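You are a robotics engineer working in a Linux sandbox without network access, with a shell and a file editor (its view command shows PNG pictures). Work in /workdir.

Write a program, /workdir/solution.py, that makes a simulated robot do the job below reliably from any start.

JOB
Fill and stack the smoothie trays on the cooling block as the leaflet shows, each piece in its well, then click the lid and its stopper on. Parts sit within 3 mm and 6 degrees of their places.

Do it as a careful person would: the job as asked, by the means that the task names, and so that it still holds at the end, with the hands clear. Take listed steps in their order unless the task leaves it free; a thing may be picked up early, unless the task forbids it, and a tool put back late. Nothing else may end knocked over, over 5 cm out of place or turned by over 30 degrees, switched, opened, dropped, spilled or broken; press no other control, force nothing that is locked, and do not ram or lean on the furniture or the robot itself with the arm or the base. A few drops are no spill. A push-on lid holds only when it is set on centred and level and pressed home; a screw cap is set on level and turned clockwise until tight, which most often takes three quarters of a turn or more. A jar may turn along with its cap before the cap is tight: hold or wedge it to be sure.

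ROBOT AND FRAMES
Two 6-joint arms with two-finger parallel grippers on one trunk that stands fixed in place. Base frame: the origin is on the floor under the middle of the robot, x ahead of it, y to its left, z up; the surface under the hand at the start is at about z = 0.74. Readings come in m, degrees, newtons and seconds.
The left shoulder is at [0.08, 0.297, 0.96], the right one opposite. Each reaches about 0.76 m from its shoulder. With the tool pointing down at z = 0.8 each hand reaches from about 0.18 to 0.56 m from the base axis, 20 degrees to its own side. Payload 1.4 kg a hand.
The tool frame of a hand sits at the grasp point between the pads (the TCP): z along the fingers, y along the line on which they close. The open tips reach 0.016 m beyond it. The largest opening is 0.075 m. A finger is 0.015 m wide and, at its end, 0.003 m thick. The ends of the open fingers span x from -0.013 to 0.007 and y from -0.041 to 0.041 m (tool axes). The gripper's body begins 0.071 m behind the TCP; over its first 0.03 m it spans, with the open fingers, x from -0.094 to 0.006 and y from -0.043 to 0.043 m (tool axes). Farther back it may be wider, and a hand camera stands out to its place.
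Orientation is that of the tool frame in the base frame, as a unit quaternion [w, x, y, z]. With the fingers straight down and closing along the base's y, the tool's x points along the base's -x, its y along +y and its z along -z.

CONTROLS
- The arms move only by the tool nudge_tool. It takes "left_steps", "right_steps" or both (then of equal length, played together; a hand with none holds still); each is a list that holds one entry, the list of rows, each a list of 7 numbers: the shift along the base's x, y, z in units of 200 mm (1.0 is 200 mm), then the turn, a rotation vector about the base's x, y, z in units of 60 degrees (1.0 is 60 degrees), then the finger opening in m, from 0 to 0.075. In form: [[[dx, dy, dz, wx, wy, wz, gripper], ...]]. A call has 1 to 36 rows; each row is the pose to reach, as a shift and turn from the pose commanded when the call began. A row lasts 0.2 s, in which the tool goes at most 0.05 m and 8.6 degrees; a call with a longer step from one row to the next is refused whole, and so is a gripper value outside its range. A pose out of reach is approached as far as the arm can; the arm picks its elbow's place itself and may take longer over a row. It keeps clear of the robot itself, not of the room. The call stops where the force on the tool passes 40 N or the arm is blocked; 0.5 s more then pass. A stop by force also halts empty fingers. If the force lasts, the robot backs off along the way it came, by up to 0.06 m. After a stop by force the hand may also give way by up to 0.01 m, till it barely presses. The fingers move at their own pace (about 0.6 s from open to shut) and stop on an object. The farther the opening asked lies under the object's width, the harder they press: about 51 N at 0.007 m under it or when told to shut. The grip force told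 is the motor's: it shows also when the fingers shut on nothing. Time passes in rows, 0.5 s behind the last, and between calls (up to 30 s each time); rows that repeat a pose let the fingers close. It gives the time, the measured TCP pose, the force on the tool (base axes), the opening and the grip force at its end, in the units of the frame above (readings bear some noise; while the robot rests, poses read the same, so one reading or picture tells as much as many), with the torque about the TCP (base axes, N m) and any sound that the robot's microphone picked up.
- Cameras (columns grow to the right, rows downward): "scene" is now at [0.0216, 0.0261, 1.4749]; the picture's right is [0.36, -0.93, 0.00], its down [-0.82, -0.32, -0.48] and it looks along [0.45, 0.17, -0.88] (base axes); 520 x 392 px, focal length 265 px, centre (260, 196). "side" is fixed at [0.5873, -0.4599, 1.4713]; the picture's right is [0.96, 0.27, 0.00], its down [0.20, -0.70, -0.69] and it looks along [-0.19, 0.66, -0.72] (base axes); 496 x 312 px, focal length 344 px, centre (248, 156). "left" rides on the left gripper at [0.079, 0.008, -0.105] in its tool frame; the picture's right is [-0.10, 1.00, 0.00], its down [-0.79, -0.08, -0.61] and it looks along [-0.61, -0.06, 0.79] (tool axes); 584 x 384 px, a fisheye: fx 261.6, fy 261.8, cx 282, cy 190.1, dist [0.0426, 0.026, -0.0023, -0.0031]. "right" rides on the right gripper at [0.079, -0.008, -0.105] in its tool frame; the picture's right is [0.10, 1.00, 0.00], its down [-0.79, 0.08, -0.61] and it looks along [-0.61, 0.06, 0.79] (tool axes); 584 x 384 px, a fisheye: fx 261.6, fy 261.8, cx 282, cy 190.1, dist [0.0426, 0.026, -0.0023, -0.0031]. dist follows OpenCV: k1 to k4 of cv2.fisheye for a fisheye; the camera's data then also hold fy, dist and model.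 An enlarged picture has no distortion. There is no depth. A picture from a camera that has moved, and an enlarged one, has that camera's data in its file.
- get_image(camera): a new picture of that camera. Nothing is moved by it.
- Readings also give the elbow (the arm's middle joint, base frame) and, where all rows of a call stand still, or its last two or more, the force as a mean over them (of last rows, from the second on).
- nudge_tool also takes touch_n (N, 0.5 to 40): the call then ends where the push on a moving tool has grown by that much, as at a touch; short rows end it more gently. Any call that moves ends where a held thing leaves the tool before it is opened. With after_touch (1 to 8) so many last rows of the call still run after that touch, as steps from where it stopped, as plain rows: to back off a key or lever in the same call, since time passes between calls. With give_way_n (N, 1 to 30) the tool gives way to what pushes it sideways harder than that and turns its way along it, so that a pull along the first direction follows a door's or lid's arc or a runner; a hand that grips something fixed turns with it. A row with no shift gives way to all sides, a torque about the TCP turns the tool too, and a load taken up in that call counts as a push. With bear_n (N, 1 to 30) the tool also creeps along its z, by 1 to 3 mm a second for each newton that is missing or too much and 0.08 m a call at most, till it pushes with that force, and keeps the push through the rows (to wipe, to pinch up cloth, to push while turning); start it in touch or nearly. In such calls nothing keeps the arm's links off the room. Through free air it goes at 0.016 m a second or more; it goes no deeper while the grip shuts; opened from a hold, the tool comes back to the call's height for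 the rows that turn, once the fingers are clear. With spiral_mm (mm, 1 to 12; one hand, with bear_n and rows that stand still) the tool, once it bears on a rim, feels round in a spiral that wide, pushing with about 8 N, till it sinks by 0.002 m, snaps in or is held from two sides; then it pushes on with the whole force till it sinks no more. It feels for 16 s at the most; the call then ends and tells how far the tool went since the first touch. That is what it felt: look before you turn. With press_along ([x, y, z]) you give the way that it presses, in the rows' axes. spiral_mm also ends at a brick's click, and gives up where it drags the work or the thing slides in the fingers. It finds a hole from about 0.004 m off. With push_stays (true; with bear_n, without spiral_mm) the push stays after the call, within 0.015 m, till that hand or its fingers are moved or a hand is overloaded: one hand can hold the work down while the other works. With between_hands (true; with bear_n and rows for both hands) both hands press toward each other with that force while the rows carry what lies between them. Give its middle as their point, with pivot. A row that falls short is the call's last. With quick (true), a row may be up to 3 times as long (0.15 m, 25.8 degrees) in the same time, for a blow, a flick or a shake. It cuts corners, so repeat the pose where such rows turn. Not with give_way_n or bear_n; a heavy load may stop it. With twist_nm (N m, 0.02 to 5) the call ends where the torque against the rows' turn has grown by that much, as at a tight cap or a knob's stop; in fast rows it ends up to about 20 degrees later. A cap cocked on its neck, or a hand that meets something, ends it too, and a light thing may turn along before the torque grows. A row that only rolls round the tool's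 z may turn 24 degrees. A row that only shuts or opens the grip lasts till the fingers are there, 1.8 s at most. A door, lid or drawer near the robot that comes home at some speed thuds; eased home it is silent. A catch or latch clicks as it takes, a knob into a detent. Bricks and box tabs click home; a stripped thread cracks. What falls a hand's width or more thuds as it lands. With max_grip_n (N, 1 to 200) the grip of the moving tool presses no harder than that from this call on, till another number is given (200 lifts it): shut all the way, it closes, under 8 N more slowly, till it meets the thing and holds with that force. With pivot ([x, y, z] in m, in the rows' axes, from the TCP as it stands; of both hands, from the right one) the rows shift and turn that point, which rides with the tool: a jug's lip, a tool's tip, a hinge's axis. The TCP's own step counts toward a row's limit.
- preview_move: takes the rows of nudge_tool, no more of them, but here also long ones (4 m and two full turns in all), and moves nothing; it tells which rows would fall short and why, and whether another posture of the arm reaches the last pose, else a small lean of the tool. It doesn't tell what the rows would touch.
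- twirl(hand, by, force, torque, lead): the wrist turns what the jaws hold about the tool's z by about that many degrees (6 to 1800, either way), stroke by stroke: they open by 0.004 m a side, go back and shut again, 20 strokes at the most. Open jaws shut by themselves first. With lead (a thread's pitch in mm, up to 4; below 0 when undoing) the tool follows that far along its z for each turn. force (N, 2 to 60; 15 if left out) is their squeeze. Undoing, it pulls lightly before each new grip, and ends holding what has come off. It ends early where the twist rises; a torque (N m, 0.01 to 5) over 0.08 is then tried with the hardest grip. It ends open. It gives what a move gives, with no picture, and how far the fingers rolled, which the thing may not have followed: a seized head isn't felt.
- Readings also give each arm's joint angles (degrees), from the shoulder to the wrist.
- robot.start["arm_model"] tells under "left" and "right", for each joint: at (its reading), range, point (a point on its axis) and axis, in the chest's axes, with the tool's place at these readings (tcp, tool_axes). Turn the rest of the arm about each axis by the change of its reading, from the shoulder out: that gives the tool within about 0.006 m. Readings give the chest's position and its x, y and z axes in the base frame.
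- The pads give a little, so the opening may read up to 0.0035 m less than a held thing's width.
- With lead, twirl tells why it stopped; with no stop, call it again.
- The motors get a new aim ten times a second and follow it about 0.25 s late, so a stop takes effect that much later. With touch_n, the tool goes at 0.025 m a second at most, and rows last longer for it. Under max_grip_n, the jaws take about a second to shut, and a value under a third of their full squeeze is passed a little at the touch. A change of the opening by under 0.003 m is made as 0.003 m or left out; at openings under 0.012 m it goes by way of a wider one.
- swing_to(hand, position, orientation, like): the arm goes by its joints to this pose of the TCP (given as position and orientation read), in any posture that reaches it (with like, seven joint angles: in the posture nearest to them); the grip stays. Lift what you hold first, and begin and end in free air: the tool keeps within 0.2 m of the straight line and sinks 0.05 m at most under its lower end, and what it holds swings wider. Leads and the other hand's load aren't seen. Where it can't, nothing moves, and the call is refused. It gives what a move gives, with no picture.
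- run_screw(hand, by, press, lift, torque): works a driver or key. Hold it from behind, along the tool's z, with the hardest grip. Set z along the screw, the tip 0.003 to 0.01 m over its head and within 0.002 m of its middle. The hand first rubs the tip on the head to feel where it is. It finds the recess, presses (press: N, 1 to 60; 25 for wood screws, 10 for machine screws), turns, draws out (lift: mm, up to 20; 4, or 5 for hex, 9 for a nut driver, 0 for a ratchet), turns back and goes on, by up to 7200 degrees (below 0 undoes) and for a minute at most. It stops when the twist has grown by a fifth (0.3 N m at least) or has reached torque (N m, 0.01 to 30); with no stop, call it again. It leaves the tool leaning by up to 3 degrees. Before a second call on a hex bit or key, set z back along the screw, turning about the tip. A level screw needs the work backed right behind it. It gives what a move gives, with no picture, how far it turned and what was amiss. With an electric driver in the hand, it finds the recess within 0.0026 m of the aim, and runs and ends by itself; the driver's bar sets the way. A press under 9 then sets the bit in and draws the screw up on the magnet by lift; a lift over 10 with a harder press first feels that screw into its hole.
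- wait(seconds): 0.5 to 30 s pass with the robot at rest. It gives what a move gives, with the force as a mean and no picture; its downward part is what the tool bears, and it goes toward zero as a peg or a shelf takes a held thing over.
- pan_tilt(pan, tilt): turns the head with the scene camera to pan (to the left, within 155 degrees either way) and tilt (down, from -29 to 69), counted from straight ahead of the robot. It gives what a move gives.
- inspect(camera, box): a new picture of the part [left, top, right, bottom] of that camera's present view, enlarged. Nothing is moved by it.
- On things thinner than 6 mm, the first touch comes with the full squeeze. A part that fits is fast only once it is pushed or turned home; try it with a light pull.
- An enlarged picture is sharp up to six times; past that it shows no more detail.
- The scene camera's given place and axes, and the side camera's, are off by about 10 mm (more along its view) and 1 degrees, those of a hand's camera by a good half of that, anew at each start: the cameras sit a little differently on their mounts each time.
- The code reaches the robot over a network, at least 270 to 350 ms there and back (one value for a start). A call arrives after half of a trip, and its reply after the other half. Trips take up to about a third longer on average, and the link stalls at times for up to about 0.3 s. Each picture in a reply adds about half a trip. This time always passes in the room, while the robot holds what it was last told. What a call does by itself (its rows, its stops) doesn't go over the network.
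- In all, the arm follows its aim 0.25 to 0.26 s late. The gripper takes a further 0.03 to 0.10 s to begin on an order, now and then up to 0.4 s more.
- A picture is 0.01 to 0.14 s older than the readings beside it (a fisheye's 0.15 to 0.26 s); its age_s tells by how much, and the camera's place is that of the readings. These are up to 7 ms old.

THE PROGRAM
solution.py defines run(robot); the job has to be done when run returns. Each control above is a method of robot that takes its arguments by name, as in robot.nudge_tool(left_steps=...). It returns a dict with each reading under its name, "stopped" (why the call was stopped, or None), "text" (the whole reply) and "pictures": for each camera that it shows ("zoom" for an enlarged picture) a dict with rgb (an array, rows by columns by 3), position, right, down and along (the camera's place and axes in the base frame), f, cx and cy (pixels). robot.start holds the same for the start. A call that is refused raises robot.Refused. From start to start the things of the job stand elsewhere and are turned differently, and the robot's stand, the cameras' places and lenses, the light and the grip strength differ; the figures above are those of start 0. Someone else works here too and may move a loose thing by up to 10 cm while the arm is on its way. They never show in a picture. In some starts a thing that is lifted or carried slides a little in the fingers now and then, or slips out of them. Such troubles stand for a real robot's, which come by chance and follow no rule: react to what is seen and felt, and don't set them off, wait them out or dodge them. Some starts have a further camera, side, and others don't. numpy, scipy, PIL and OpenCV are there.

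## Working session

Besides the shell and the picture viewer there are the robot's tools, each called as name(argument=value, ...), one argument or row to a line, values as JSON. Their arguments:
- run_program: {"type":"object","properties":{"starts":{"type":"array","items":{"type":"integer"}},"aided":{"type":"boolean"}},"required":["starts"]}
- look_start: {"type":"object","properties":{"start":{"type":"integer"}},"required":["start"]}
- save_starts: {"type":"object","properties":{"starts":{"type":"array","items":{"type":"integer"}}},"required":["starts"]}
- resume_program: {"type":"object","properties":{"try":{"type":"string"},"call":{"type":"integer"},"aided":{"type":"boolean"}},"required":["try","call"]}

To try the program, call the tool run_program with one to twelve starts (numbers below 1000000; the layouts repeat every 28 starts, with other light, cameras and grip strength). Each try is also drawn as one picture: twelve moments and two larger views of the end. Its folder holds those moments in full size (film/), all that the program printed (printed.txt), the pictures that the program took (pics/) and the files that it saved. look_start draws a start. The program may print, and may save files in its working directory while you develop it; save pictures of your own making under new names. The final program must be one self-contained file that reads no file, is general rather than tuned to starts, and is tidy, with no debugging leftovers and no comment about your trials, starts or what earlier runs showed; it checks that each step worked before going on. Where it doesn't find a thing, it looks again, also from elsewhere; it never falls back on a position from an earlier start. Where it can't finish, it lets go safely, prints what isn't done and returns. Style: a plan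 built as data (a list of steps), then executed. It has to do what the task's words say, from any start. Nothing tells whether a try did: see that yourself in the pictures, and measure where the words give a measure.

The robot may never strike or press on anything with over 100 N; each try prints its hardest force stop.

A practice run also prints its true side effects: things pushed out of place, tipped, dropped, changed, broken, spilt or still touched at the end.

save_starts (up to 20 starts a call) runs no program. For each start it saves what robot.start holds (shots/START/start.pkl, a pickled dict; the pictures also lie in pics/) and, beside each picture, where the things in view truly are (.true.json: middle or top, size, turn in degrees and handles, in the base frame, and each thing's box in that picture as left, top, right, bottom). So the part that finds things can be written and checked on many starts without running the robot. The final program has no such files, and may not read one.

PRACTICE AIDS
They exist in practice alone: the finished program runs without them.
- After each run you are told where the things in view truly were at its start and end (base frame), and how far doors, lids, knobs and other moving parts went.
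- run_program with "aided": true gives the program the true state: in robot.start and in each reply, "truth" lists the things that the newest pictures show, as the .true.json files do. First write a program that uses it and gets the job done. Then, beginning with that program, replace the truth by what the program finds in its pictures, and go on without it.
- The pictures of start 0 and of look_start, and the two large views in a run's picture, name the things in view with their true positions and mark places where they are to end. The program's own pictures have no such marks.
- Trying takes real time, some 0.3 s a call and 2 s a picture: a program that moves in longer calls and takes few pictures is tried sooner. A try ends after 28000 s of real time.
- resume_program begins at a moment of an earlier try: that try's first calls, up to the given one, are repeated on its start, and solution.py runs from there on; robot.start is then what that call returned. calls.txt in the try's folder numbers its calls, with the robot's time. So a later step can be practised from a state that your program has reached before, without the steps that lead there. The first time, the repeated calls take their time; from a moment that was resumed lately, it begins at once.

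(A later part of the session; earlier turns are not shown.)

```bash
cd /workdir && cat src/e_arm.py src/g_plan.py
```

```text
# ---------------------------------------------------------------- cameras and arms

class Camera:
    """Takes enlarged pictures of given places."""

    def __init__(self, robot, name):
        self.robot, self.name, self.lens = robot, name, robot.start["pictures"][name]
        self.fisheye, self.cast = self.lens.get("model") == "fisheye", np.array([-0.055, 0.04])

    def pixels(self, local):
        lens, off_axis = self.lens, norm(local[:, :2], axis=1, keepdims=True) + 1e-9
        angle = np.arctan2(off_axis, local[:, 2:]).clip(0, 1.4)
        if self.fisheye:
            radius = angle * (1 + sum(k * angle ** (2 * n + 2) for n, k in enumerate(lens["dist"])))
        else:
            radius = np.tan(angle)
        return local[:, :2] / off_axis * radius * lens["f"] + [lens["cx"], lens["cy"]]

    def enlarge(self, pose, box):
        return View(self.robot.inspect(camera=self.name, box=[int(v) for v in box])["pictures"]["zoom"], pose, self.cast)

    def look(self, pose, points):
        """A picture that shows some points; of a fisheye's field only the middle enlarges well."""
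        size = np.array(self.lens["rgb"].shape[1::-1])
        span = np.minimum(size, size.min() - 8) if self.fisheye else size
        low, high = (size - span) / 2, (size + span) / 2
        pixels = self.pixels(transform(inv(pose), points)).clip(low, high)
        half = np.clip((np.ptp(pixels, axis=0) / span).max(), size[0] / span[0] / 6, 1) * span / 2
        middle = np.clip((pixels.min(0) + pixels.max(0)) / 2, low + half, high - half)
        return self.enlarge(pose, [*(middle - half), *(middle + half)])


class Arm:
    """One arm: moves in joint space against the joints' friction, and knows where its hand and camera are."""

    DROOP = np.array([0, -0.18, -0.12, 0, 0, 0]) * DEG
    BACKLASH = np.array([0.18, 0.09, 0, 0, 0.08, 0.05]) * DEG
    STIFFNESS = np.array([80, 80, 80, 10, 10, 10])
    PARKED = {"left": np.array([110, 5, 100, 75, 0, 0]) * DEG, "right": np.array([-100, 5, 100, 75, 0, 0]) * DEG}

    def __init__(self, robot, side):
        self.robot, self.side, self.camera = robot, side, Camera(robot, side)
        self.links, self.clicked = np.zeros(6), False
        self.read(robot.start)
        self.aim, self.anchored, self.opening = self.motors, False, WIDEST
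        self.calibration = Calibration(ARM_BASES[side], inv(self.reading) @ camera_pose(self.camera.lens))

    def read(self, reply):
        w, *xyz = reply[f"{self.side}_orientation"]
        self.reading = frame(reply[f"{self.side}_position"], Rotation.from_quat([*xyz, w]).as_matrix())
        angles, mirror = reply[f"{self.side}_joint angles"], 1 if self.side == "left" else -1
        self.motors = np.array([-mirror * angles[0], angles[1], angles[3], angles[4],
                                mirror * (angles[5] - 90), -mirror * angles[6]]) * DEG
        self.links = np.clip(self.links, self.motors - self.BACKLASH, self.motors + self.BACKLASH)
        self.gap, self.grip_force = reply[f"{self.side}_finger_gap"], reply[f"{self.side}_finger_force"]
        self.clicked |= any(sound in str(reply.get("heard")) for sound in ("snap", "click"))
        return reply

    @staticmethod
    def friction(joints):
        """How far each joint's aim has to lead it; the shoulder's share grows with its load."""
        load = np.sin(joints[..., SHOULDER, None]).clip(0) * (np.arange(6) == SHOULDER)
        return (np.array([0.34, 0.75, 0.80, 0.73, 0.72, 0.69]) + 1.0 * load) * DEG

    @property
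    def tool(self):
        return self.calibration.tool(self.links)

    def look(self, points):
        view = self.camera.look(self.calibration.camera(self.links), points)
        fingers = view.cover(finger_solids(self.gap) + [PALM], self.tool)
        view.hidden = ndimage.binary_dilation(fingers, iterations=int(0.0008 * view.scale(self.tool[:3, 3])) + 2)
        return view

    def find_mount(self):
        """Find where the camera sits on the hand from the outline of the fingers."""
        view = self.camera.enlarge(self.calibration.mount, (182, 90, 382, 290))
        fingers = Shape("dark", 0.05, finger_solids(self.gap, FINGER[:3]), roughness=0.00025)
        starts = frame(np.vstack([0 * X, 0.008 * np.eye(3), -0.008 * np.eye(3)]))
        found = max((fit([view], fingers, start, freedom(0.008, 0.6, 0.6), 0.016) for start in starts), key=support_of)
        self.calibration.mount = inv(found.pose) @ self.calibration.mount

    def anchor(self):
        """Command the present pose outright, so that the commanded pose is known again."""
        pose = frame(ARM_BASES[self.side]) @ forward(self.motors)
        x, y, z, w = Rotation.from_matrix(pose[:3, :3]).as_quat().tolist()
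        reply = self.robot.swing_to(hand=self.side, position=pose[:3, 3].tolist(), orientation=[w, x, y, z])
        self.aim, self.anchored = self.motors, not reply["stopped"]
        self.read(reply)

    def back_off(self):
        """After a stop, lift the hand off whatever it met and anchor it anew."""
        inward = unit((ARM_BASES[self.side] - self.reading[:3, 3]) * [1, 1, 0])
        for shift in (0.025 * Z, 0.025 * (Z + inward), 0.025 * (Z - inward)):
            if not self.anchored:
                self.nudge(np.outer([0.3, 0.7, 1, 1], shift), np.zeros((4, 3)))
                with suppress(self.robot.Refused):
                    self.anchor()

    def nudge(self, shifts, spins, **options):
        rows = np.c_[np.divide(shifts, 0.2), np.divide(spins, 60 * DEG), [self.opening] * len(shifts)]
        return self.read(self.robot.nudge_tool(**{f"{self.side}_steps": [rows.tolist()]}, **options))

    def send(self, aims, hold=4, **options):
        """Command a run of joint aims, split into rows of allowed length, and let the arm come to rest."""
        rows = [self.aim]
        for aim in np.clip(aims, LOWEST - SPARE, HIGHEST + SPARE):
            shift, spin = difference(forward(aim), forward(rows[-1]))
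            rows += list(np.linspace(rows[-1], aim, int(max(norm(shift) / 0.048, norm(spin) / (8.3 * DEG))) + 2)[1:])
        rows = np.array(rows[1:] + rows[-1:] * hold)
        for first in range(0, len(rows), 36):
            batch = rows[first:first + 36]
            reply = self.nudge(*difference(forward(batch), forward(self.aim)), **options)
            self.aim = batch[-1]
            if reply["stopped"] or "out of reach" in reply["text"]:
                self.anchored = False
                raise Setback(f"the {self.side} arm did not get there: {reply['stopped'] or 'out of reach'}")
        return reply

    def rest(self, hold=1, **options):
        """Aim every joint at where it stands, so that it neither pushes nor creeps."""
        return self.send([self.motors + self.DROOP], hold, **options)

    def follow(self, path, **options):
        """Run through joint waypoints, each joint led by its friction and the slower wrist joints a row ahead."""
        path = np.vstack([self.motors, path])
        ahead = np.vstack([path[1:], path[-1]])
        heading = ahead - np.vstack([path[0], path[:-1]])
        aims = np.hstack([path[:, :WRIST], ahead[:, WRIST:]])
        lead = self.friction(path) * np.tanh(heading / (0.03 * DEG))
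        lead[:2, SHOULDER] *= 1.3
        return self.send(aims + self.DROOP + lead, **options)

    def without_shoulder(self, joints, target, point, radius=0.02):
        """Joint angles that bring a point of the tool to its target while the shoulder, which moves in jerks, stays."""
        joints, free = joints.copy(), np.arange(6) != SHOULDER
        for _ in range(3):
            poses = self.calibration.tool(joints + 1e-5 * np.eye(7, 6, -1))
            errors = np.hstack(difference(poses @ frame(point), target @ frame(point))) * [1, 1, 1, 0.025, 0.025, radius]
            joints[free] -= np.linalg.lstsq((errors[1:] - errors[0])[free].T / 1e-5, errors[0], rcond=None)[0]
        return joints.clip(LOWEST - SPARE + DEG, HIGHEST + SPARE - DEG)

    def settle(self, target, point, tolerance, rounds, radius=0.02):
        """Creep, joint by joint, until a point of the tool is within tolerance of its target. Returns the miss."""
        lead = self.friction(self.motors)
        for attempt in range(rounds + 1):
            wanted = self.without_shoulder(self.links, target, point, radius)
            poses = self.calibration.tool(np.vstack([self.links + np.diag(wanted - self.links), wanted]))
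            errors = np.hstack(difference(poses @ frame(point), self.tool @ frame(point)))
            *misses, miss = norm(errors * [1, 1, 0.6, 0.02, 0.02, radius], axis=1)
            if miss < tolerance or attempt == rounds:
                return miss
            way = np.sign(wanted - self.links) * (np.array(misses) >= min(0.55 * tolerance, max(misses)))
            goal = np.where(way, wanted + way * self.BACKLASH, self.motors)
            shares = np.linspace(0, 1, int(miss / 0.0015) + 2)[1:, None]
            shares = np.where(np.arange(6) < WRIST, shares, np.minimum(shares + shares[0], 1))
            self.send(self.motors + shares * (goal - self.motors) + way * lead + self.DROOP)
            lead = np.clip(lead + 0.35 * way * (goal - self.motors), 0, 3 * self.friction(goal))

    def glide(self, path, pace, **options):
        """Follow a fine path at the given metres per row, starting and ending gently."""
        path = np.vstack([self.motors, path])
        shifts, spins = difference(forward(path[1:]), forward(path[:-1]))
        rows = np.r_[0, np.cumsum(np.maximum(norm(shifts, axis=1) / pace, norm(spins, axis=1) / (7 * DEG)) + 1e-9)]
        count = int(rows[-1] + 2.5)
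        speeds = np.minimum(np.minimum(np.arange(count), np.arange(count)[::-1]) * 0.4 + 0.3, 1)
        marks = np.cumsum(speeds) / speeds.sum() * rows[-1]
        return self.follow(np.transpose([np.interp(marks, rows, angles) for angles in path.T]), **options)

    def rise(self, height):
        """Lift the fingertips straight up by a little."""
        self.glide([self.without_shoulder(self.motors, moved(self.tool, height * Z), TIPS)], 0.004, hold=1)

    def poise(self, target, point, height):
        """Go to a height over the target, with the shoulder already where the target needs it."""
        joints = self.without_shoulder(self.calibration.joints(target), moved(target, height * Z), point)
        self.glide([joints], 0.007)

    def drift(self, point, depth):
        """How far a point of the tool goes sideways as the shoulder alone lets it down by some depth."""
        way = transform(forward(self.motors + 1e-5 * np.eye(6)[SHOULDER]), point) - transform(forward(self.motors), point)
        return way * [1, 1, 0] * depth / -way[2]

    def dip(self):
        """Sink by about a centimetre on the shoulder's arc, which keeps the hand's aim better than a straight path."""
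        start = self.motors + self.DROOP + self.friction(self.motors) * np.eye(6)[SHOULDER]
        self.send(np.linspace(start, start + 2 * DEG * np.eye(6)[SHOULDER], 7), hold=2)

    def push(self, joints, point, force):
        """Aim past some joint angles by as much as the soft joints yield to a force through a point of the tool."""
        places = (forward(joints + 1e-5 * np.eye(7, 6, -1)) @ frame(point))[:, :3, 3]
        torques = (places[1:] - places[0]) / 1e-5 @ force
        self.send(np.linspace(self.aim, joints + self.DROOP + torques / self.STIFFNESS, 6)[1:], hold=3)

    def press(self, target, point):
        """Push straight down at the target, harder and harder, till something clicks; then ease off."""
        joints = self.calibration.joints(target)
        for force in (8, 14, 20, 26, 32, 37):
            if not self.clicked:
                self.push(joints, point, -force * Z)
        self.push(joints, point, 0 * Z)

    def open(self, opening):
        self.opening = float(np.clip(opening, 0, WIDEST))
        self.send([self.aim], hold=3)

    def shut(self, force):
        self.opening = 0.0
        self.send([self.aim], hold=9, max_grip_n=force)

# ---------------------------------------------------------------- keeping clear and choosing grips

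def hand_points(opening):
    """Points on the fingers, palm, camera and wrist, in the tool frame."""
    rails = [[(row[x], side * (opening / 2 + row[y]), row[0]) for row in FINGER]
             for x, y, side in product((1, 2), (3, 4), (1, -1))]
    heights = np.array([0.016, 0.012, 0.007, 0.002, -0.004, -0.01, -0.017, -0.025, -0.034, -0.044, -0.051, -0.058])
    fingers = np.array([[np.interp(-heights, -FINGER[:, 0], column) for column in np.transpose(rail)] for rail in rails])
    fingers = np.concatenate([fingers, (fingers[2:4] + fingers[6:8]) / 2]).transpose(0, 2, 1).reshape(-1, 3)
    palm = list(product(np.linspace(-0.097, 0.01, 6), np.linspace(-0.05, 0.05, 5), [-0.053]))
    camera = lathe([(0.0, -0.092), (0.021, -0.098), (0.026, -0.115)], 8) + 0.079 * X
    wrist = lathe([(0.032, -0.11), (0.035, -0.16), (0.05, -0.2)], 8) - TCP_ASIDE * X
    return np.vstack([fingers, palm, PALM, camera, wrist, [(0.035, 0, -0.11)]])


class Terrain:
    """A height map of everything that a hand must keep clear of, widened by several margins."""

    CELL, CORNER, CELLS = 0.0015, np.array([0.1, -0.55]), (560, 960)
    PENALTIES = {0.0015: 30, 0.003: 2.5, 0.006: 0.8, 0.012: 0.25}

    def __init__(self, room, without=None):
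        self.heights, self.eye = np.full(self.CELLS, TABLE_Z, np.float32), room.eye[:3, 3]
        solids = [PLATE, transform(room.board, box((*-BOARD_HALF, 0), (*BOARD_HALF, 0)))]
        solids += [strip + room.board[:3, 3] for strip in LEAFLET]
        solids += [transform(thing.pose, solid) for thing in room.things if thing is not without for solid in BODIES[thing.kind]]
        for solid in sorted(solids, key=lambda solid: solid[:, 2].max()):
            outline = np.round((solid[:, :2] - self.CORNER) / self.CELL)[:, ::-1].astype(np.int32)
            cv2.fillConvexPoly(self.heights, cv2.convexHull(outline), float(max(solid[:, 2].max(), TABLE_Z)))
        self.widened = []
        for margin in self.PENALTIES:
            cells = round(margin / self.CELL)
            disc = norm(np.mgrid[-cells:cells + 1, -cells:cells + 1], axis=0) < cells - 0.2
            self.widened.append(cv2.dilate(self.heights, disc.astype(np.uint8)).ravel())

    def cells(self, points):
        cells = ((points[..., :2] - self.CORNER) / self.CELL + 0.5).astype(int).clip(0, np.subtract(self.CELLS, 1))
        return cells @ [self.CELLS[1], 1]

    def crowding(self, poses, points):
        """A penalty for each pose that grows as the points come near things."""
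        points = transform(poses, points)
        cells = self.cells(points)
        depths = [(heights[cells] - points[..., 2]).max(-1) for heights in self.widened]
        return sum(penalty * np.clip((depth + 0.002) / 0.003, 0, 1) for penalty, depth in zip(self.PENALTIES.values(), depths))

    def free_spots(self, spots, radius):
        """Those of some places that the head sees and around which the table or the board is bare, at that height."""
        cells = self.cells(spots[:, None] + np.vstack([around(0, reach) for reach in np.linspace(0, radius, 4)]))
        low, high = self.heights.ravel()[cells].min(1), self.widened[-1][cells].max(1)
        spots = np.c_[spots[:, :2], high][(high < low + 0.001) & (high < BOARD_Z + 0.001)]
        rays = spots + np.multiply.outer(np.linspace(0.01, 0.25, 25), self.eye - spots) + around(0, 0.012)[::3, None, None]
        return spots[(self.widened[-1][self.cells(rays)] < rays[..., 2]).all((0, 1))]

    def lift_needed(self, poses, points):
        points = transform(poses, points)
        return (self.widened[-1][self.cells(points)] - points[..., 2]).max(-1)


Grip = namedtuple("Grip", "width opening force point")
GRIPS = {
    "banana": Grip(0.031, 0.011, 1.0, 0.0115 * Z),
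    "apricot": Grip(0.031, 0.011, 4.0, 0.012 * Z),
    "date": Grip(0.020, 0.0116, 1.0, 0.012 * Z),
    "nut": Grip(0.020, 0.011, 4.0, 0.012 * Z),
    "stopper": Grip(0.014, 0.016, 45, 0.011 * Z),
    "lid": Grip(2 * KNOB_RADIUS, 0.016, 45, 0.0105 * Z),
    **dict.fromkeys(TRAYS, Grip(WALL, 0.019, 45, 0.006 * Z)),
}
LONG_WIDTH, OVER_RIDGE = 0.040, 0.002
STEEPEST = 43 * DEG
RELAY_COST, BLOCKED_COST = 5.0, 25.0


def holds(thing):
    """Ways to hold a thing from above: tool poses in its frame, the widths gripped and how much each is disliked."""
    kind, width = thing.kind, GRIPS[thing.kind].width
    if kind in TRAYS:
        spots = [(level((along, side * (RIM_HALF[1] - WALL / 2), -0.009)), width, 250 * along ** 2)
                 for side in (1, -1) for along in (-0.06, -0.03, 0, 0.03, 0.06)]
        spots += [(level((side * (RIM_HALF[0] - WALL / 2), along, -0.009), np.pi / 2), width, 0.5 + 250 * along ** 2)
                  for side in (1, -1) for along in (-0.03, 0, 0.03)]
    elif kind in ROUND or kind == "lid":
        height = {"stopper": 0.011, "lid": 0.008}.get(kind, 0)
        spots = [(level(height * Z, yaw), width, 0) for yaw in np.arange(0, 180, 15) * DEG]
    else:
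        spots = [(np.eye(4), width, 0), (turn(Z, np.pi / 2), LONG_WIDTH, 0.7)]
        spots += [(turn(X, roll), 0.017, 1.0) for roll in (-60 * DEG, 60 * DEG) if tilt_of(thing.pose) > 45 * DEG]
    skews = np.array([0, -10, 10, -20, 20, -28, 28] if kind in TRAYS else [0, -8, 8] if kind in PIECES else [0]) * DEG
    index, half_turn, skew, lean = np.array(list(product(range(len(spots)), (0, np.pi), skews, np.arange(0, 360, 7.5) * DEG))).T
    places, widths, dislikes = (np.array(column)[index.astype(int)] for column in zip(*spots))
    axes = places @ turn(Z, half_turn)
    taken, held = (axes @ turn(X, angle) @ turn(Y, np.pi - lean) for angle in (skew, skew * (kind not in TRAYS)))
    up = (thing.pose @ taken)[:, 2]
    offset = frame(-GRIPS[kind].point + 0.004 * up[:, :1] * X - np.abs(up[:, 1:2]) * widths[:, None] * 0.3 * Z)
    if kind in PIECES and thing.place[2] > USUAL_TOP["block"] or kind == "stopper" and tilt_of(thing.pose) > TOPPLED:
        offset = offset @ frame(OVER_RIDGE * up[:, :3])
    keep = -up[:, 2] > np.cos(STEEPEST)
    dislikes = dislikes + (skew != 0) * 1.0 + 5 * np.abs(skew)
    return (taken @ offset)[keep], (held @ offset)[keep], widths[keep], dislikes[keep]


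def pose_costs(arm, terrain, poses, opening):
    """How awkward each tool pose is: its lean, a stretched arm, nearness to limits and to things, and a blocked view."""
    joints = arm.calibration.joints(poses)
    margin = joint_margin(joints)
    costs = np.where(margin > 0, (tilt_of(poses) / (30 * DEG)) ** 2 + 3 * np.exp(-margin.clip(0) / (5 * DEG)), np.inf)
    sight = np.linspace(0.5 * TIPS, arm.calibration.mount[:3, 3], 12)[4:]
    reachable = np.isfinite(costs)
    _, first, back = np.unique(poses[reachable].round(4) + 0.0, axis=0, return_index=True, return_inverse=True)
    crowding = [terrain.crowding(batch, hand_points(opening)) + 0.05 * terrain.crowding(batch, sight)
                for batch in np.array_split(poses[reachable][first], len(first) // 500 + 1)]
    costs[reachable] += np.concatenate(crowding)[back.ravel()]
    return costs + 0.05 * joints[..., ROLL] ** 2 + 3.5 * np.exp((LOWEST - joints)[..., ELBOW] / (16 * DEG))


def turned_copies(kind, pose):
    """The poses in which a part looks the same."""
    return pose @ turn(Z, np.arange(0, 360, 15 if kind in ROUND else 180) * DEG)


@dataclass(eq=False)
class Grasp:
    """pose: the tool's as it takes the thing; hold: the same in the thing's frame; direct: it can go to its seat so."""
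    cost: float
    arm: Arm
    thing: Thing
    pose: np.ndarray
    hold: np.ndarray
    width: float
    direct: bool

    @property
    def point(self):
        """Where the thing's origin is in the tool frame."""
        return inv(self.hold)[:3, 3]

    @property
    def opening(self):
        return self.width + GRIPS[self.thing.kind].opening

    @property
    def load(self):
        return transform(inv(self.hold), np.vstack(BODIES[self.thing.kind]))


def best_grasp(arm, terrain, thing, seat, failed=(), near=None, loyalty=1):
    """The best way for an arm to take a thing: for carrying it to its seat if that can be, else for setting it down."""
    taken, held, widths, costs = holds(thing)
    poses, onward = thing.pose @ taken, np.full(len(taken), np.inf)
    for width in set(widths):
        rows = widths == width
        costs[rows] += pose_costs(arm, terrain, poses[rows], width + GRIPS[thing.kind].opening)
        rows &= costs < costs.min() + 12
        if rows.any() and seat is not None and not (thing.kind in PIECES and tilt_of(thing.pose) > TOPPLED):
            goals = turned_copies(thing.kind, seat) @ held[rows, None]
            onward[rows] = 1.5 * pose_costs(arm, terrain, goals, width + GRIPS[thing.kind].opening).min(1)
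    for pose in failed:
        shifts, spins = difference(poses, pose)
        costs += 1.5 * (norm(shifts, axis=1) < 0.02) * np.exp(-(norm(spins, axis=1) / (30 * DEG)) ** 2)
    if near is not None:
        shifts, spins = difference(poses, near)
        costs += loyalty * (np.tanh(norm(shifts, axis=1) / 0.1) + np.tanh(norm(spins, axis=1) / (20 * DEG)))
    askew = np.arccos(np.clip(-held[:, 2, 2], -1, 1))
    relay = RELAY_COST + 5 * np.maximum(askew - 37 * DEG, 0) + 8 * np.abs(held[:, 2, 1])
    if thing.kind not in PIECES:
        relay = relay + (RELAY_COST if thing.kind == "stopper" else np.inf)
    if arm.side == "left" and tilt_of(thing.pose) < 10 * DEG:
        relay = relay + 2 * RELAY_COST
    best = np.argmin(costs + np.minimum(onward, relay))
    return Grasp(costs[best] + min(onward[best], relay[best]), arm, thing, poses[best], held[best], widths[best],
                 onward[best] < relay[best])


def relay_poses(grasp, terrain, table_edge):
    """Poses in which a piece can be set down for the left arm, upright or nearer to that, and a cost for each."""
    kind, up = grasp.thing.kind, grasp.thing.pose[2, :3]
    grid = np.array(list(product(np.arange(table_edge + 0.07, 0.52, 0.012), np.arange(-0.16, 0.3, 0.012), [0])))
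    spots, costs = [], []
    for radius, cramped in ((0.042, 0), (0.03, 1), (0.02, 3)):
        free = terrain.free_spots(grid, radius)
        awkward = sum(((norm((free - ARM_BASES[side])[:, :2], axis=1) - 0.43) / 0.08) ** 2 for side in {"left", grasp.arm.side})
        awkward = awkward + 1.5 * (free[:, 2] > TABLE_Z + 0.005) * (kind in ("banana", "nut"))
        best = np.argsort(awkward)[:15:3]
        spots, costs = [*spots, *free[best]], [*costs, *awkward[best] + cramped]
    leans = [lean * DEG for lean in (0, 15, 30, 42, 60)[:4 if kind in ROUND else 5] if not lean or up[2] < np.cos((lean + 30) * DEG)]
    leans += [np.arccos(up[2])] * int(up[2] < np.cos(15 * DEG))
    index, lean, yaw = np.reshape(list(product(range(len(spots)), leans, np.arange(0, 360, 15) * DEG)), (-1, 3)).T
    if not len(index):
        raise Setback(f"there is no room to set the {kind} down")
    poses = turn(Z, yaw) @ turn(unit(np.cross(up, Z)), lean)
    poses[:, :3, 3] = np.array(spots)[index.astype(int)] + drop_of(kind, poses)[:, None] * Z
    return poses, np.array(costs)[index.astype(int)] + np.minimum((lean / (25 * DEG)) ** 2, 6) + 8 * ((lean > 0) & (np.cos(lean) < up[2] + 0.01))


Step = namedtuple("Step", "action part onto well")


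def seat_of(step, base):
    """Where a step's part belongs, for the pose of what it goes onto."""
    if step.well:
        return base @ frame((*WELLS[step.well], WELL_FLOOR_Z + drop_of(step.part, np.eye(4))))
    return base @ frame(RISE.get(step.part, KNOB_HEIGHT) * Z)
```

```bash
cd /workdir && cat src/f_room.py src/y_steps.py
```

```text
# ---------------------------------------------------------------- finding things

SURE = 0.42


@dataclass(eq=False)
class Thing:
    """support: how well the pictures bear its pose out; 0 where the pose is only reckoned."""
    kind: str
    pose: np.ndarray
    support: float = 0.0

    @property
    def place(self):
        return self.pose[:3, 3]


def small_things(view, kinds, z):
    """The patches in a view that have the colour and about the outline of a small part with its middle at height z."""
    height, width = view.hidden.shape
    points = view.on_plane(np.stack(np.meshgrid(np.arange(width), np.arange(height)), -1), z)
    scale = view.scale(points[height // 2, width // 2])
    tone = chroma(cv2.GaussianBlur(view.rgb, (0, 0), min(0.0013 * scale, 2.5))) - view.cast
    rival = np.min([colour_distance(tone, colour) for colour in ("grey", "wood")], 0).clip(0, 1.7)
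    found = []
    for kind in kinds:
        shape = SHAPES[kind]
        like = (colour_distance(tone, shape.colour) < rival) & ~view.hidden
        density = cv2.GaussianBlur(like.astype(np.float32), (0, 0), 0.007 * scale)
        peaks = (density == ndimage.maximum_filter(density, int(0.025 * scale) | 1)) & (density > 0.4) & (density < 0.99)
        patch = points[like]
        for centre in points[peaks]:
            for _ in range(3):
                near = patch[norm(patch - centre, axis=1) < 1.2 * shape.radius + 0.003]
                centre = near.mean(0) if len(near) else centre
            if len(near) < 10 or not view.shows(view.project(centre + circle(0.012, 0)[0])).all():
                continue
            along = np.linalg.eigh(np.cov(near[:, :2].T))[1][:, 1]
            pose = level(centre - Z * np.vstack(shape.solids)[:, 2].mean(), np.arctan2(along[1], along[0]))
            covered = view.cover(shape.solids, pose)
            around = (norm(patch - centre, axis=1) < shape.radius + 0.008).sum()
            overlap = (covered & like).sum() / (around + (covered & ~like).sum())
            if overlap > 0.25:
                found.append(Thing(kind, pose, overlap))
    return found


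def distinct(things):
    kept = []
    for thing in sorted(things, key=support_of, reverse=True):
        if all(norm(thing.place - other.place) > 0.019 for other in kept):
            kept.append(thing)
    return kept


def spotted(view, thing):
    """Where a view shows a small part near its supposed place, if it does."""
    middle = thing.place[2] + np.vstack(SHAPES[thing.kind].solids)[:, 2].mean()
    near = [other for other in small_things(view, [thing.kind], middle) if norm(other.place - thing.place) < 0.021]
    return distinct(near)[0].place if near else None


def drop_of(kind, poses):
    """How far a part's lowest point lies under its origin."""
    return -(poses[..., 2, :3] @ np.vstack(BODIES[kind]).T).min(-1)


def around(place, radius):
    return circle(radius, 0, count=12)[0] + place


def resting_pose(views, thing, floors):
    """Fit a small part, lying flat on one of the floors if the pictures allow that, else toppled or leaning."""
    kind, shape = thing.kind, SHAPES[thing.kind]

    def best(places, turns, floors, loose, reach):
        starts = [frame(views[0].on_plane(views[0].project(place), floor + drop_of(kind, axes)), axes[:3, :3])
                  for place, axes, floor in product(places, turns, floors)]
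        return max((fit(views, shape, start, loose, reach, slack=0.003) for start in starts), key=support_of)

    upright = turn(Z, yaw_of(thing.pose))
    flat = best([thing.place], [upright], floors, freedom(0.01, 0.3, 20, 0.002 if kind == "stopper" else 0.0007), 0.008)
    if flat.support > (0.62 if len(floors) == 1 else 0.72):
        return flat
    places = [thing.place, flat.pose[:3, 3]]
    sides = [upright @ turn(Z, yaw * DEG) @ turn(X, tilt * DEG)
             for yaw, tilt in product(range(0, 360, 24 if kind in ROUND else 180), TOPPLED_REST[kind])]
    toppled = best(places, sides, [np.mean(floors)], freedom(0.005, 3, 15, 0.001 + np.std(floors)), 0.006)
    slopes = upright @ frame(axes=rotation([0 * X, *around(0, 25 * DEG)[::3]]))
    leaning = best(places[1:], [*slopes, thing.pose, toppled.pose], [min(floors) + 0.002], freedom(0.005, 12, 20, 0.003), 0.005)
    return max((flat, 0.07), (toppled, 0.04), (leaning, 0), key=lambda entry: entry[0].support + entry[1])[0]


def holder_in(view, board):
    """The stopper's wooden ring, told from the wooden board by its dark hole."""
    cell = 0.001
    rgb, points = from_above(view, board[:3, 3], 0.17, BOARD_Z + 0.008, cell)
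    radii = norm(np.mgrid[-13:14, -13:14], axis=0)
    ring = ((radii > 6.5) & (radii < 10.8)).astype(np.float32)
    match = np.pad(cv2.matchTemplate(rgb.mean(-1), ring, cv2.TM_CCOEFF_NORMED), 13)
    match *= cv2.blur(view.likeness(rgb, "wood"), (15, 15)) > 0.5
    best = np.unravel_index(match.argmax(), match.shape)
    return [Thing("holder", level(points[best] - 0.004 * Z), match[best])] if match[best] > 0.45 else []


def corner_heights(pose):
    return transform(pose, box((*-RIM_HALF, 0), (*RIM_HALF, 0)))[..., 2]


def nested(thing, base):
    """Whether a tray or the lid lies level in the rim of the part below it."""
    offset = inv(base.pose @ frame(RISE[thing.kind] * Z)) @ thing.pose
    return np.abs(corner_heights(offset)).max() < 0.0025 and norm(offset[:2, 3]) < 0.12


class Room:
    """What stands where on the table, as the head camera sees it."""

    def __init__(self, robot):
        self.robot, self.camera = robot, Camera(robot, "scene")
        self.things, self.stacked = [], ["block"]
        self.board, self.table_edge, self.overview, self.stack_view = None, 0.0, None, None
        self.misalignment, self.half_righted = np.eye(4), []
        self.turn_head(*HEAD_POSES[0])

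    def turn_head(self, pan, tilt):
        self.robot.pan_tilt(pan=pan, tilt=tilt)
        self.head = camera_pose(self.robot.get_image(camera="scene")["pictures"]["scene"])

    @property
    def eye(self):
        return self.head @ self.misalignment

    def look(self, points):
        return self.camera.look(self.eye, points)

    def all(self, *kinds):
        return [thing for thing in self.things if thing.kind in kinds]

    def the(self, kind):
        if not self.all(kind):
            raise Setback(f"the {kind} is not in sight")
        return self.all(kind)[0]

    @property
    def top(self):
        return self.the(self.stacked[-1])

    def level_camera(self):
        """Correct the camera's height and tilt so that the rims lie level at their known heights."""
        rims = self.all("block", *TRAYS)
        corners = transform(np.array([rim.pose for rim in rims]), box((*-RIM_HALF, 0), (*RIM_HALF, 0)))
        heights = np.array([[USUAL_TOP[rim.kind]] for rim in rims])

        def correction(values):
            return moved(self.eye, values[0] * Z, (*values[1:], 0)) @ inv(self.eye)

        def errors(values):
            return (transform(correction(values), corners)[..., 2] - heights).ravel() / 0.0005

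        values = np.zeros(3)
        for loss in ("soft_l1", "cauchy"):
            values = least_squares(errors, values, loss=loss, x_scale=0.01).x
        self.misalignment = inv(self.head) @ correction(values) @ self.eye
        self.things = []

    def flat_guesses(self, kind, view):
        """Rough poses for the block, a tray or the lid, the likeliest first."""
        stack_z = USUAL_TOP["block"] + sum(RISE[part] for part in {kind, *self.stacked})
        guesses = []
        for z in {stack_z} if kind in self.stacked else {stack_z, USUAL_TOP[kind]}:
            if kind == "lid":
                guesses += lid_guesses(view, (0.45, 0.1), 0.5, z)
            else:
                depth = BLOCK_HEIGHT if kind == "block" else TRAY_HEIGHT
                guesses += [match_box(view, pixels, z, depth)[0] for pixels in blobs(view.mask(SHAPES[kind].colour))[:2]]
        rough = [fit([view], SHAPES[kind], guess, freedom(0.01, 1.5, 5, 0.006), 0.012) for guess in guesses]
        return [found.pose for found in sorted(rough, key=support_of, reverse=True)]

    def find_flat(self, kind, view):
        """Find the block, a tray or the lid in a view, and refine it in a closer one unless it stands as before."""
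        shape, known = SHAPES[kind], self.all(kind)
        if known and known[0].support:
            again = fit([view], shape, known[0].pose, freedom(0.003, 0.1, 2, 0.0003), 0.004)
            shift, spin = difference(again.pose, known[0].pose)
            if again.support > 0.3 and norm(shift) + shape.radius * norm(spin) < 0.0015:
                return known
        for guess in self.flat_guesses(kind, view)[:2]:
            close = self.look(around(guess[:3, 3], 0.125))
            found = fit([close], shape, guess, freedom(0.01, 3, 3, 0.015), 0.008)
            for spin in around(0, 14 * DEG)[::3] @ guess[:3, :3].T:
                if found.support < 0.55:
                    leaning = fit([close], shape, moved(guess, spin=spin), freedom(0.02, 10, 8), 0.02)
                    found = max(found, leaning, key=support_of)
            if found.support > 0.4:
                half_turn = any(found.pose[:3, 0] @ thing.pose[:3, 0] < 0 for thing in known)
                return [Thing(kind, found.pose @ turn(Z, np.pi * half_turn), found.support)]
        return []

    def find_board(self):
        """The pose of the board that holds the pieces, and the table's near edge."""
        rgb, points = from_above(self.overview, (0.5, 0.0), 0.45, BOARD_Z, 0.003)
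        wood = ndimage.binary_closing(self.overview.likeness(rgb, "wood") > 0.5)
        patches = [patch for patch in blobs(wood) if len(patch) > 2000]
        if patches:
            patch = min(patches, key=lambda patch: patch[:, 1].mean())
            centre, sides, degrees = cv2.minAreaRect(points[patch[:, 1], patch[:, 0], :2].astype(np.float32))
            if self.board is None or norm(np.sort(sides)[::-1] - 2 * BOARD_HALF) < 0.012:
                self.board = level((*centre, BOARD_Z), (degrees + 90 * (sides[0] < sides[1])) * DEG)
        if self.board is None:
            raise Setback("the board with the pieces is not in sight")
        if not self.table_edge:
            xs, (x, y) = points[0, :, 0], self.board[:2, 3]
            brightness = np.median(rgb[np.abs(points[:, 0, 1] - y) < 0.25].mean(-1), 0)
            dark = brightness < 0.6 * np.median(brightness[xs > x])
            self.table_edge = xs[dark & (xs < x - BOARD_HALF[0] - 0.02)].max(initial=PLATE_EDGE)

    def floors(self, place):
        """The heights of the surfaces that a small part at this place may rest on."""
        heights = [TABLE_Z]
        slabs = [(self.board, BOARD_HALF, 0)] + [(thing.pose, RIM_HALF, FLOOR_Z[thing.kind]) for thing in self.all(*FLOOR_Z)]
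        slabs += [(lid.pose, -0.015, KNOB_HEIGHT - 0.003) for lid in self.all("lid")]
        for pose, half, floor in slabs:
            local = transform(inv(pose), place)[:2]
            inside = (half - np.abs(local)).min()
            if inside > -0.035:
                heights = heights * int(inside < 0.015) + [transform(pose, (*local, floor))[2]]
        return heights

    def top_up(self, pose):
        """Of a piece's two look-alike poses the one whose top faces up or, if it is toppled, the way that it fell."""
        fall = self.board[:3, :2] @ (transform(inv(self.board), pose[:3, 3])[:2] / BOARD_HALF) ** 5
        for place, way in self.half_righted:
            fall = way if norm(place - pose[:3, 3]) < 0.03 else fall
        return pose @ turn(X, np.pi * (pose[:3, 2] @ (fall if tilt_of(pose) > TOPPLED else Z) < 0))

    def find_small(self, view):
        """The small parts in a view, other than those on the stack."""
        top, hidden = self.top, view.hidden
        view.hidden = (hidden | view.cover(LEAFLET, frame(self.board[:3, 3]))
                       | view.cover([box((*-RIM_HALF - 0.002, TABLE_Z - top.place[2]), (*RIM_HALF + 0.002, 0))], top.pose))
        found, view.hidden = small_things(view, SMALL, BOARD_Z + 0.008), hidden
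        for thing in found:
            height = np.mean(self.floors(thing.place)).clip(0, BOARD_Z + LID_HEIGHT) + drop_of(thing.kind, thing.pose)
            thing.pose[:3, 3] = view.on_plane(view.project(thing.place), height)
        return [thing for thing in found if thing.place[0] > self.table_edge + 0.004]

    def find_on_stack(self):
        """Measure the top of the stack closely, and find the small parts that lie on it."""
        top = self.top
        view = self.stack_view = self.look(around(top.place - 0.01 * Z, 0.115))
        top.pose = fit([view], SHAPES[top.kind], top.pose, freedom(0.003, 1, 2), 0.004).pose
        view.hidden = ~view.cover([box((*-RIM_HALF + WALL, 0), (*RIM_HALF - WALL, 0))], top.pose)
        kinds = {"block": (), "lid": ("stopper",)}.get(top.kind, PIECES)
        return small_things(view, kinds, top.place[2] + FLOOR_Z[top.kind] + 0.009)

    def on_stack(self, thing):
        local = transform(inv(self.top.pose), thing.place)
        return (np.abs(local[:2]) < RIM_HALF).all() and local[2] > WELL_FLOOR_Z

    def sits(self, kind, seat, leeway=1.0):
        """Whether a piece of this kind lies flat in its seat on top of the stack; in doubt a closer look decides."""
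        def fits(view):
            found = fit([view], SHAPES[kind], seat, freedom(0.004, 0.3, 10, 0.0003), 0.005)
            shift, spin = np.divide(difference(found.pose, seat), leeway)
            return found.support > 0.38 / leeway and norm(shift) < 0.0026 and (kind in ROUND or abs(spin[2]) < 4.2 * DEG)

        there = any(norm(thing.place - seat[:3, 3]) < 0.012 for thing in self.all(kind))
        return there and (fits(self.stack_view) or fits(self.look(around(seat[:3, 3], 0.03))))

    def follow_stack(self):
        """Find the top of the stack again, and move along with it what is known to lie on it."""
        top = self.top
        for found in self.find_flat(top.kind, self.look(around(top.place, 0.25))):
            motion = found.pose @ inv(top.pose)
            for thing in list(filter(self.on_stack, self.things)):
                thing.pose = motion @ thing.pose

    def survey_flats(self):
        """Find the trays, the lid and the top of the stack; the arms have to be out of the way."""
        view = self.overview = self.look(box((0.24, -0.4, TABLE_Z), (0.75, 0.84, BOARD_Z + TRAY_HEIGHT)))
        if self.board is None:
            tones = chroma(from_above(view, (0.55, 0.1), 0.3, TABLE_Z, 0.01)[0]).reshape(-1, 2)
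            view.cast = self.camera.cast = commonest_tone(tones, view.cast)
        self.find_board()
        view.hidden = view.cover(LEAFLET[3:], frame(self.board[:3, 3]))
        flats = [thing for kind in RISE if kind not in self.stacked for thing in self.find_flat(kind, view)]
        top = self.all(self.stacked[-1])
        over = [thing for thing, base in product(flats, top) if norm(thing.place - base.place) < 0.1]
        if over and nested(over[0], top[0]):
            self.stacked.append(over[0].kind)
            self.things = flats
        else:
            self.things = flats + (top if over else self.find_flat(self.stacked[-1], view))

    def survey_small(self):
        """Find the pieces, the stopper and its holder."""
        found = self.find_small(self.overview)
        for thing in found:
            thing.support *= 0.6
        for ahead in (-0.09, 0.11):
            view = self.look(box((-0.13, -0.2, 0), (0.13, 0.2, 0)) + self.board[:3, 3] + ahead * X)
            found += self.find_small(view) + holder_in(view, self.board)
        self.things += distinct([thing for thing in found + self.find_on_stack() if thing.support > 0.35])

    def search(self, kind):
        """Look for a part all over the table, patch by patch and with the head turned other ways."""
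        found = []
        for pan, tilt in HEAD_POSES[::-1]:
            self.turn_head(pan, tilt)
            for left, top in product((0, 150, 300), (30, 180)) if kind in SMALL else ():
                found += self.find_small(self.camera.enlarge(self.eye, (left, top, left + 220, top + 166)))
            if kind not in SMALL:
                found += self.find_flat(kind, self.camera.enlarge(self.eye, (0, 0, 520, 392)))
        return distinct([thing for thing in found if thing.kind == kind and thing.support > SURE])

# ---------------------------------------------------------------- the plan

# What the leaflet shows in each tray's wells, from the bottom tray up.
FILLINGS = {
    "yellow tray": {"long 1": "date", "long 2": "date", "middle": "banana", "round 1": "banana", "round 2": "banana"},
    "green tray": {"long 1": "nut", "long 2": "nut", "middle": "apricot", "round 1": "banana", "round 2": "banana"},
    "pink tray": {"long 1": "date", "long 2": "date", "middle": "banana", "round 1": "apricot", "round 2": "apricot"},
}


TRIES = 9


def make_plan():
    plan, below = [], "block"
    for tray, filling in FILLINGS.items():
        plan += [Step("stack", tray, below, None)] + [Step("fill", piece, tray, well) for well, piece in filling.items()]
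        below = tray
    return plan + [Step("close", "lid", below, None), Step("plug", "stopper", "lid", None)]


def describe(step):
    return f"{step.part} in the {step.onto} ({step.well})" if step.well else f"{step.part} on the {step.onto}"


def carry_out(worker, plan):
    """Work through the plan, looking before every try at what is done. Returns the steps that are left."""
    todo, tries = plan, Counter()
    while todo and tries[todo[0]] <= TRIES:
        try:
            worker.recover()
            if not worker.ready:
                worker.get_ready()
            worker.survey()
            if not worker.held:
                todo = [step for step in plan if not worker.is_done(step, step not in todo)]
            if todo and not tries[todo[0]]:
                worker.tried, worker.misses = [], 0
            if todo and tries[todo[0]] < TRIES:
                worker.attempt(plan, todo)
        except (Setback, worker.robot.Refused) as setback:
            print(f"{describe(todo[0])}: {setback}")
        tries.update(todo[:1])
    return todo


def run(robot):
    worker = Worker(robot)
    left = carry_out(worker, make_plan())
    worker.leave()
    print("Not done: " + "; ".join(map(describe, left)) if left else "All steps are done.")
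```

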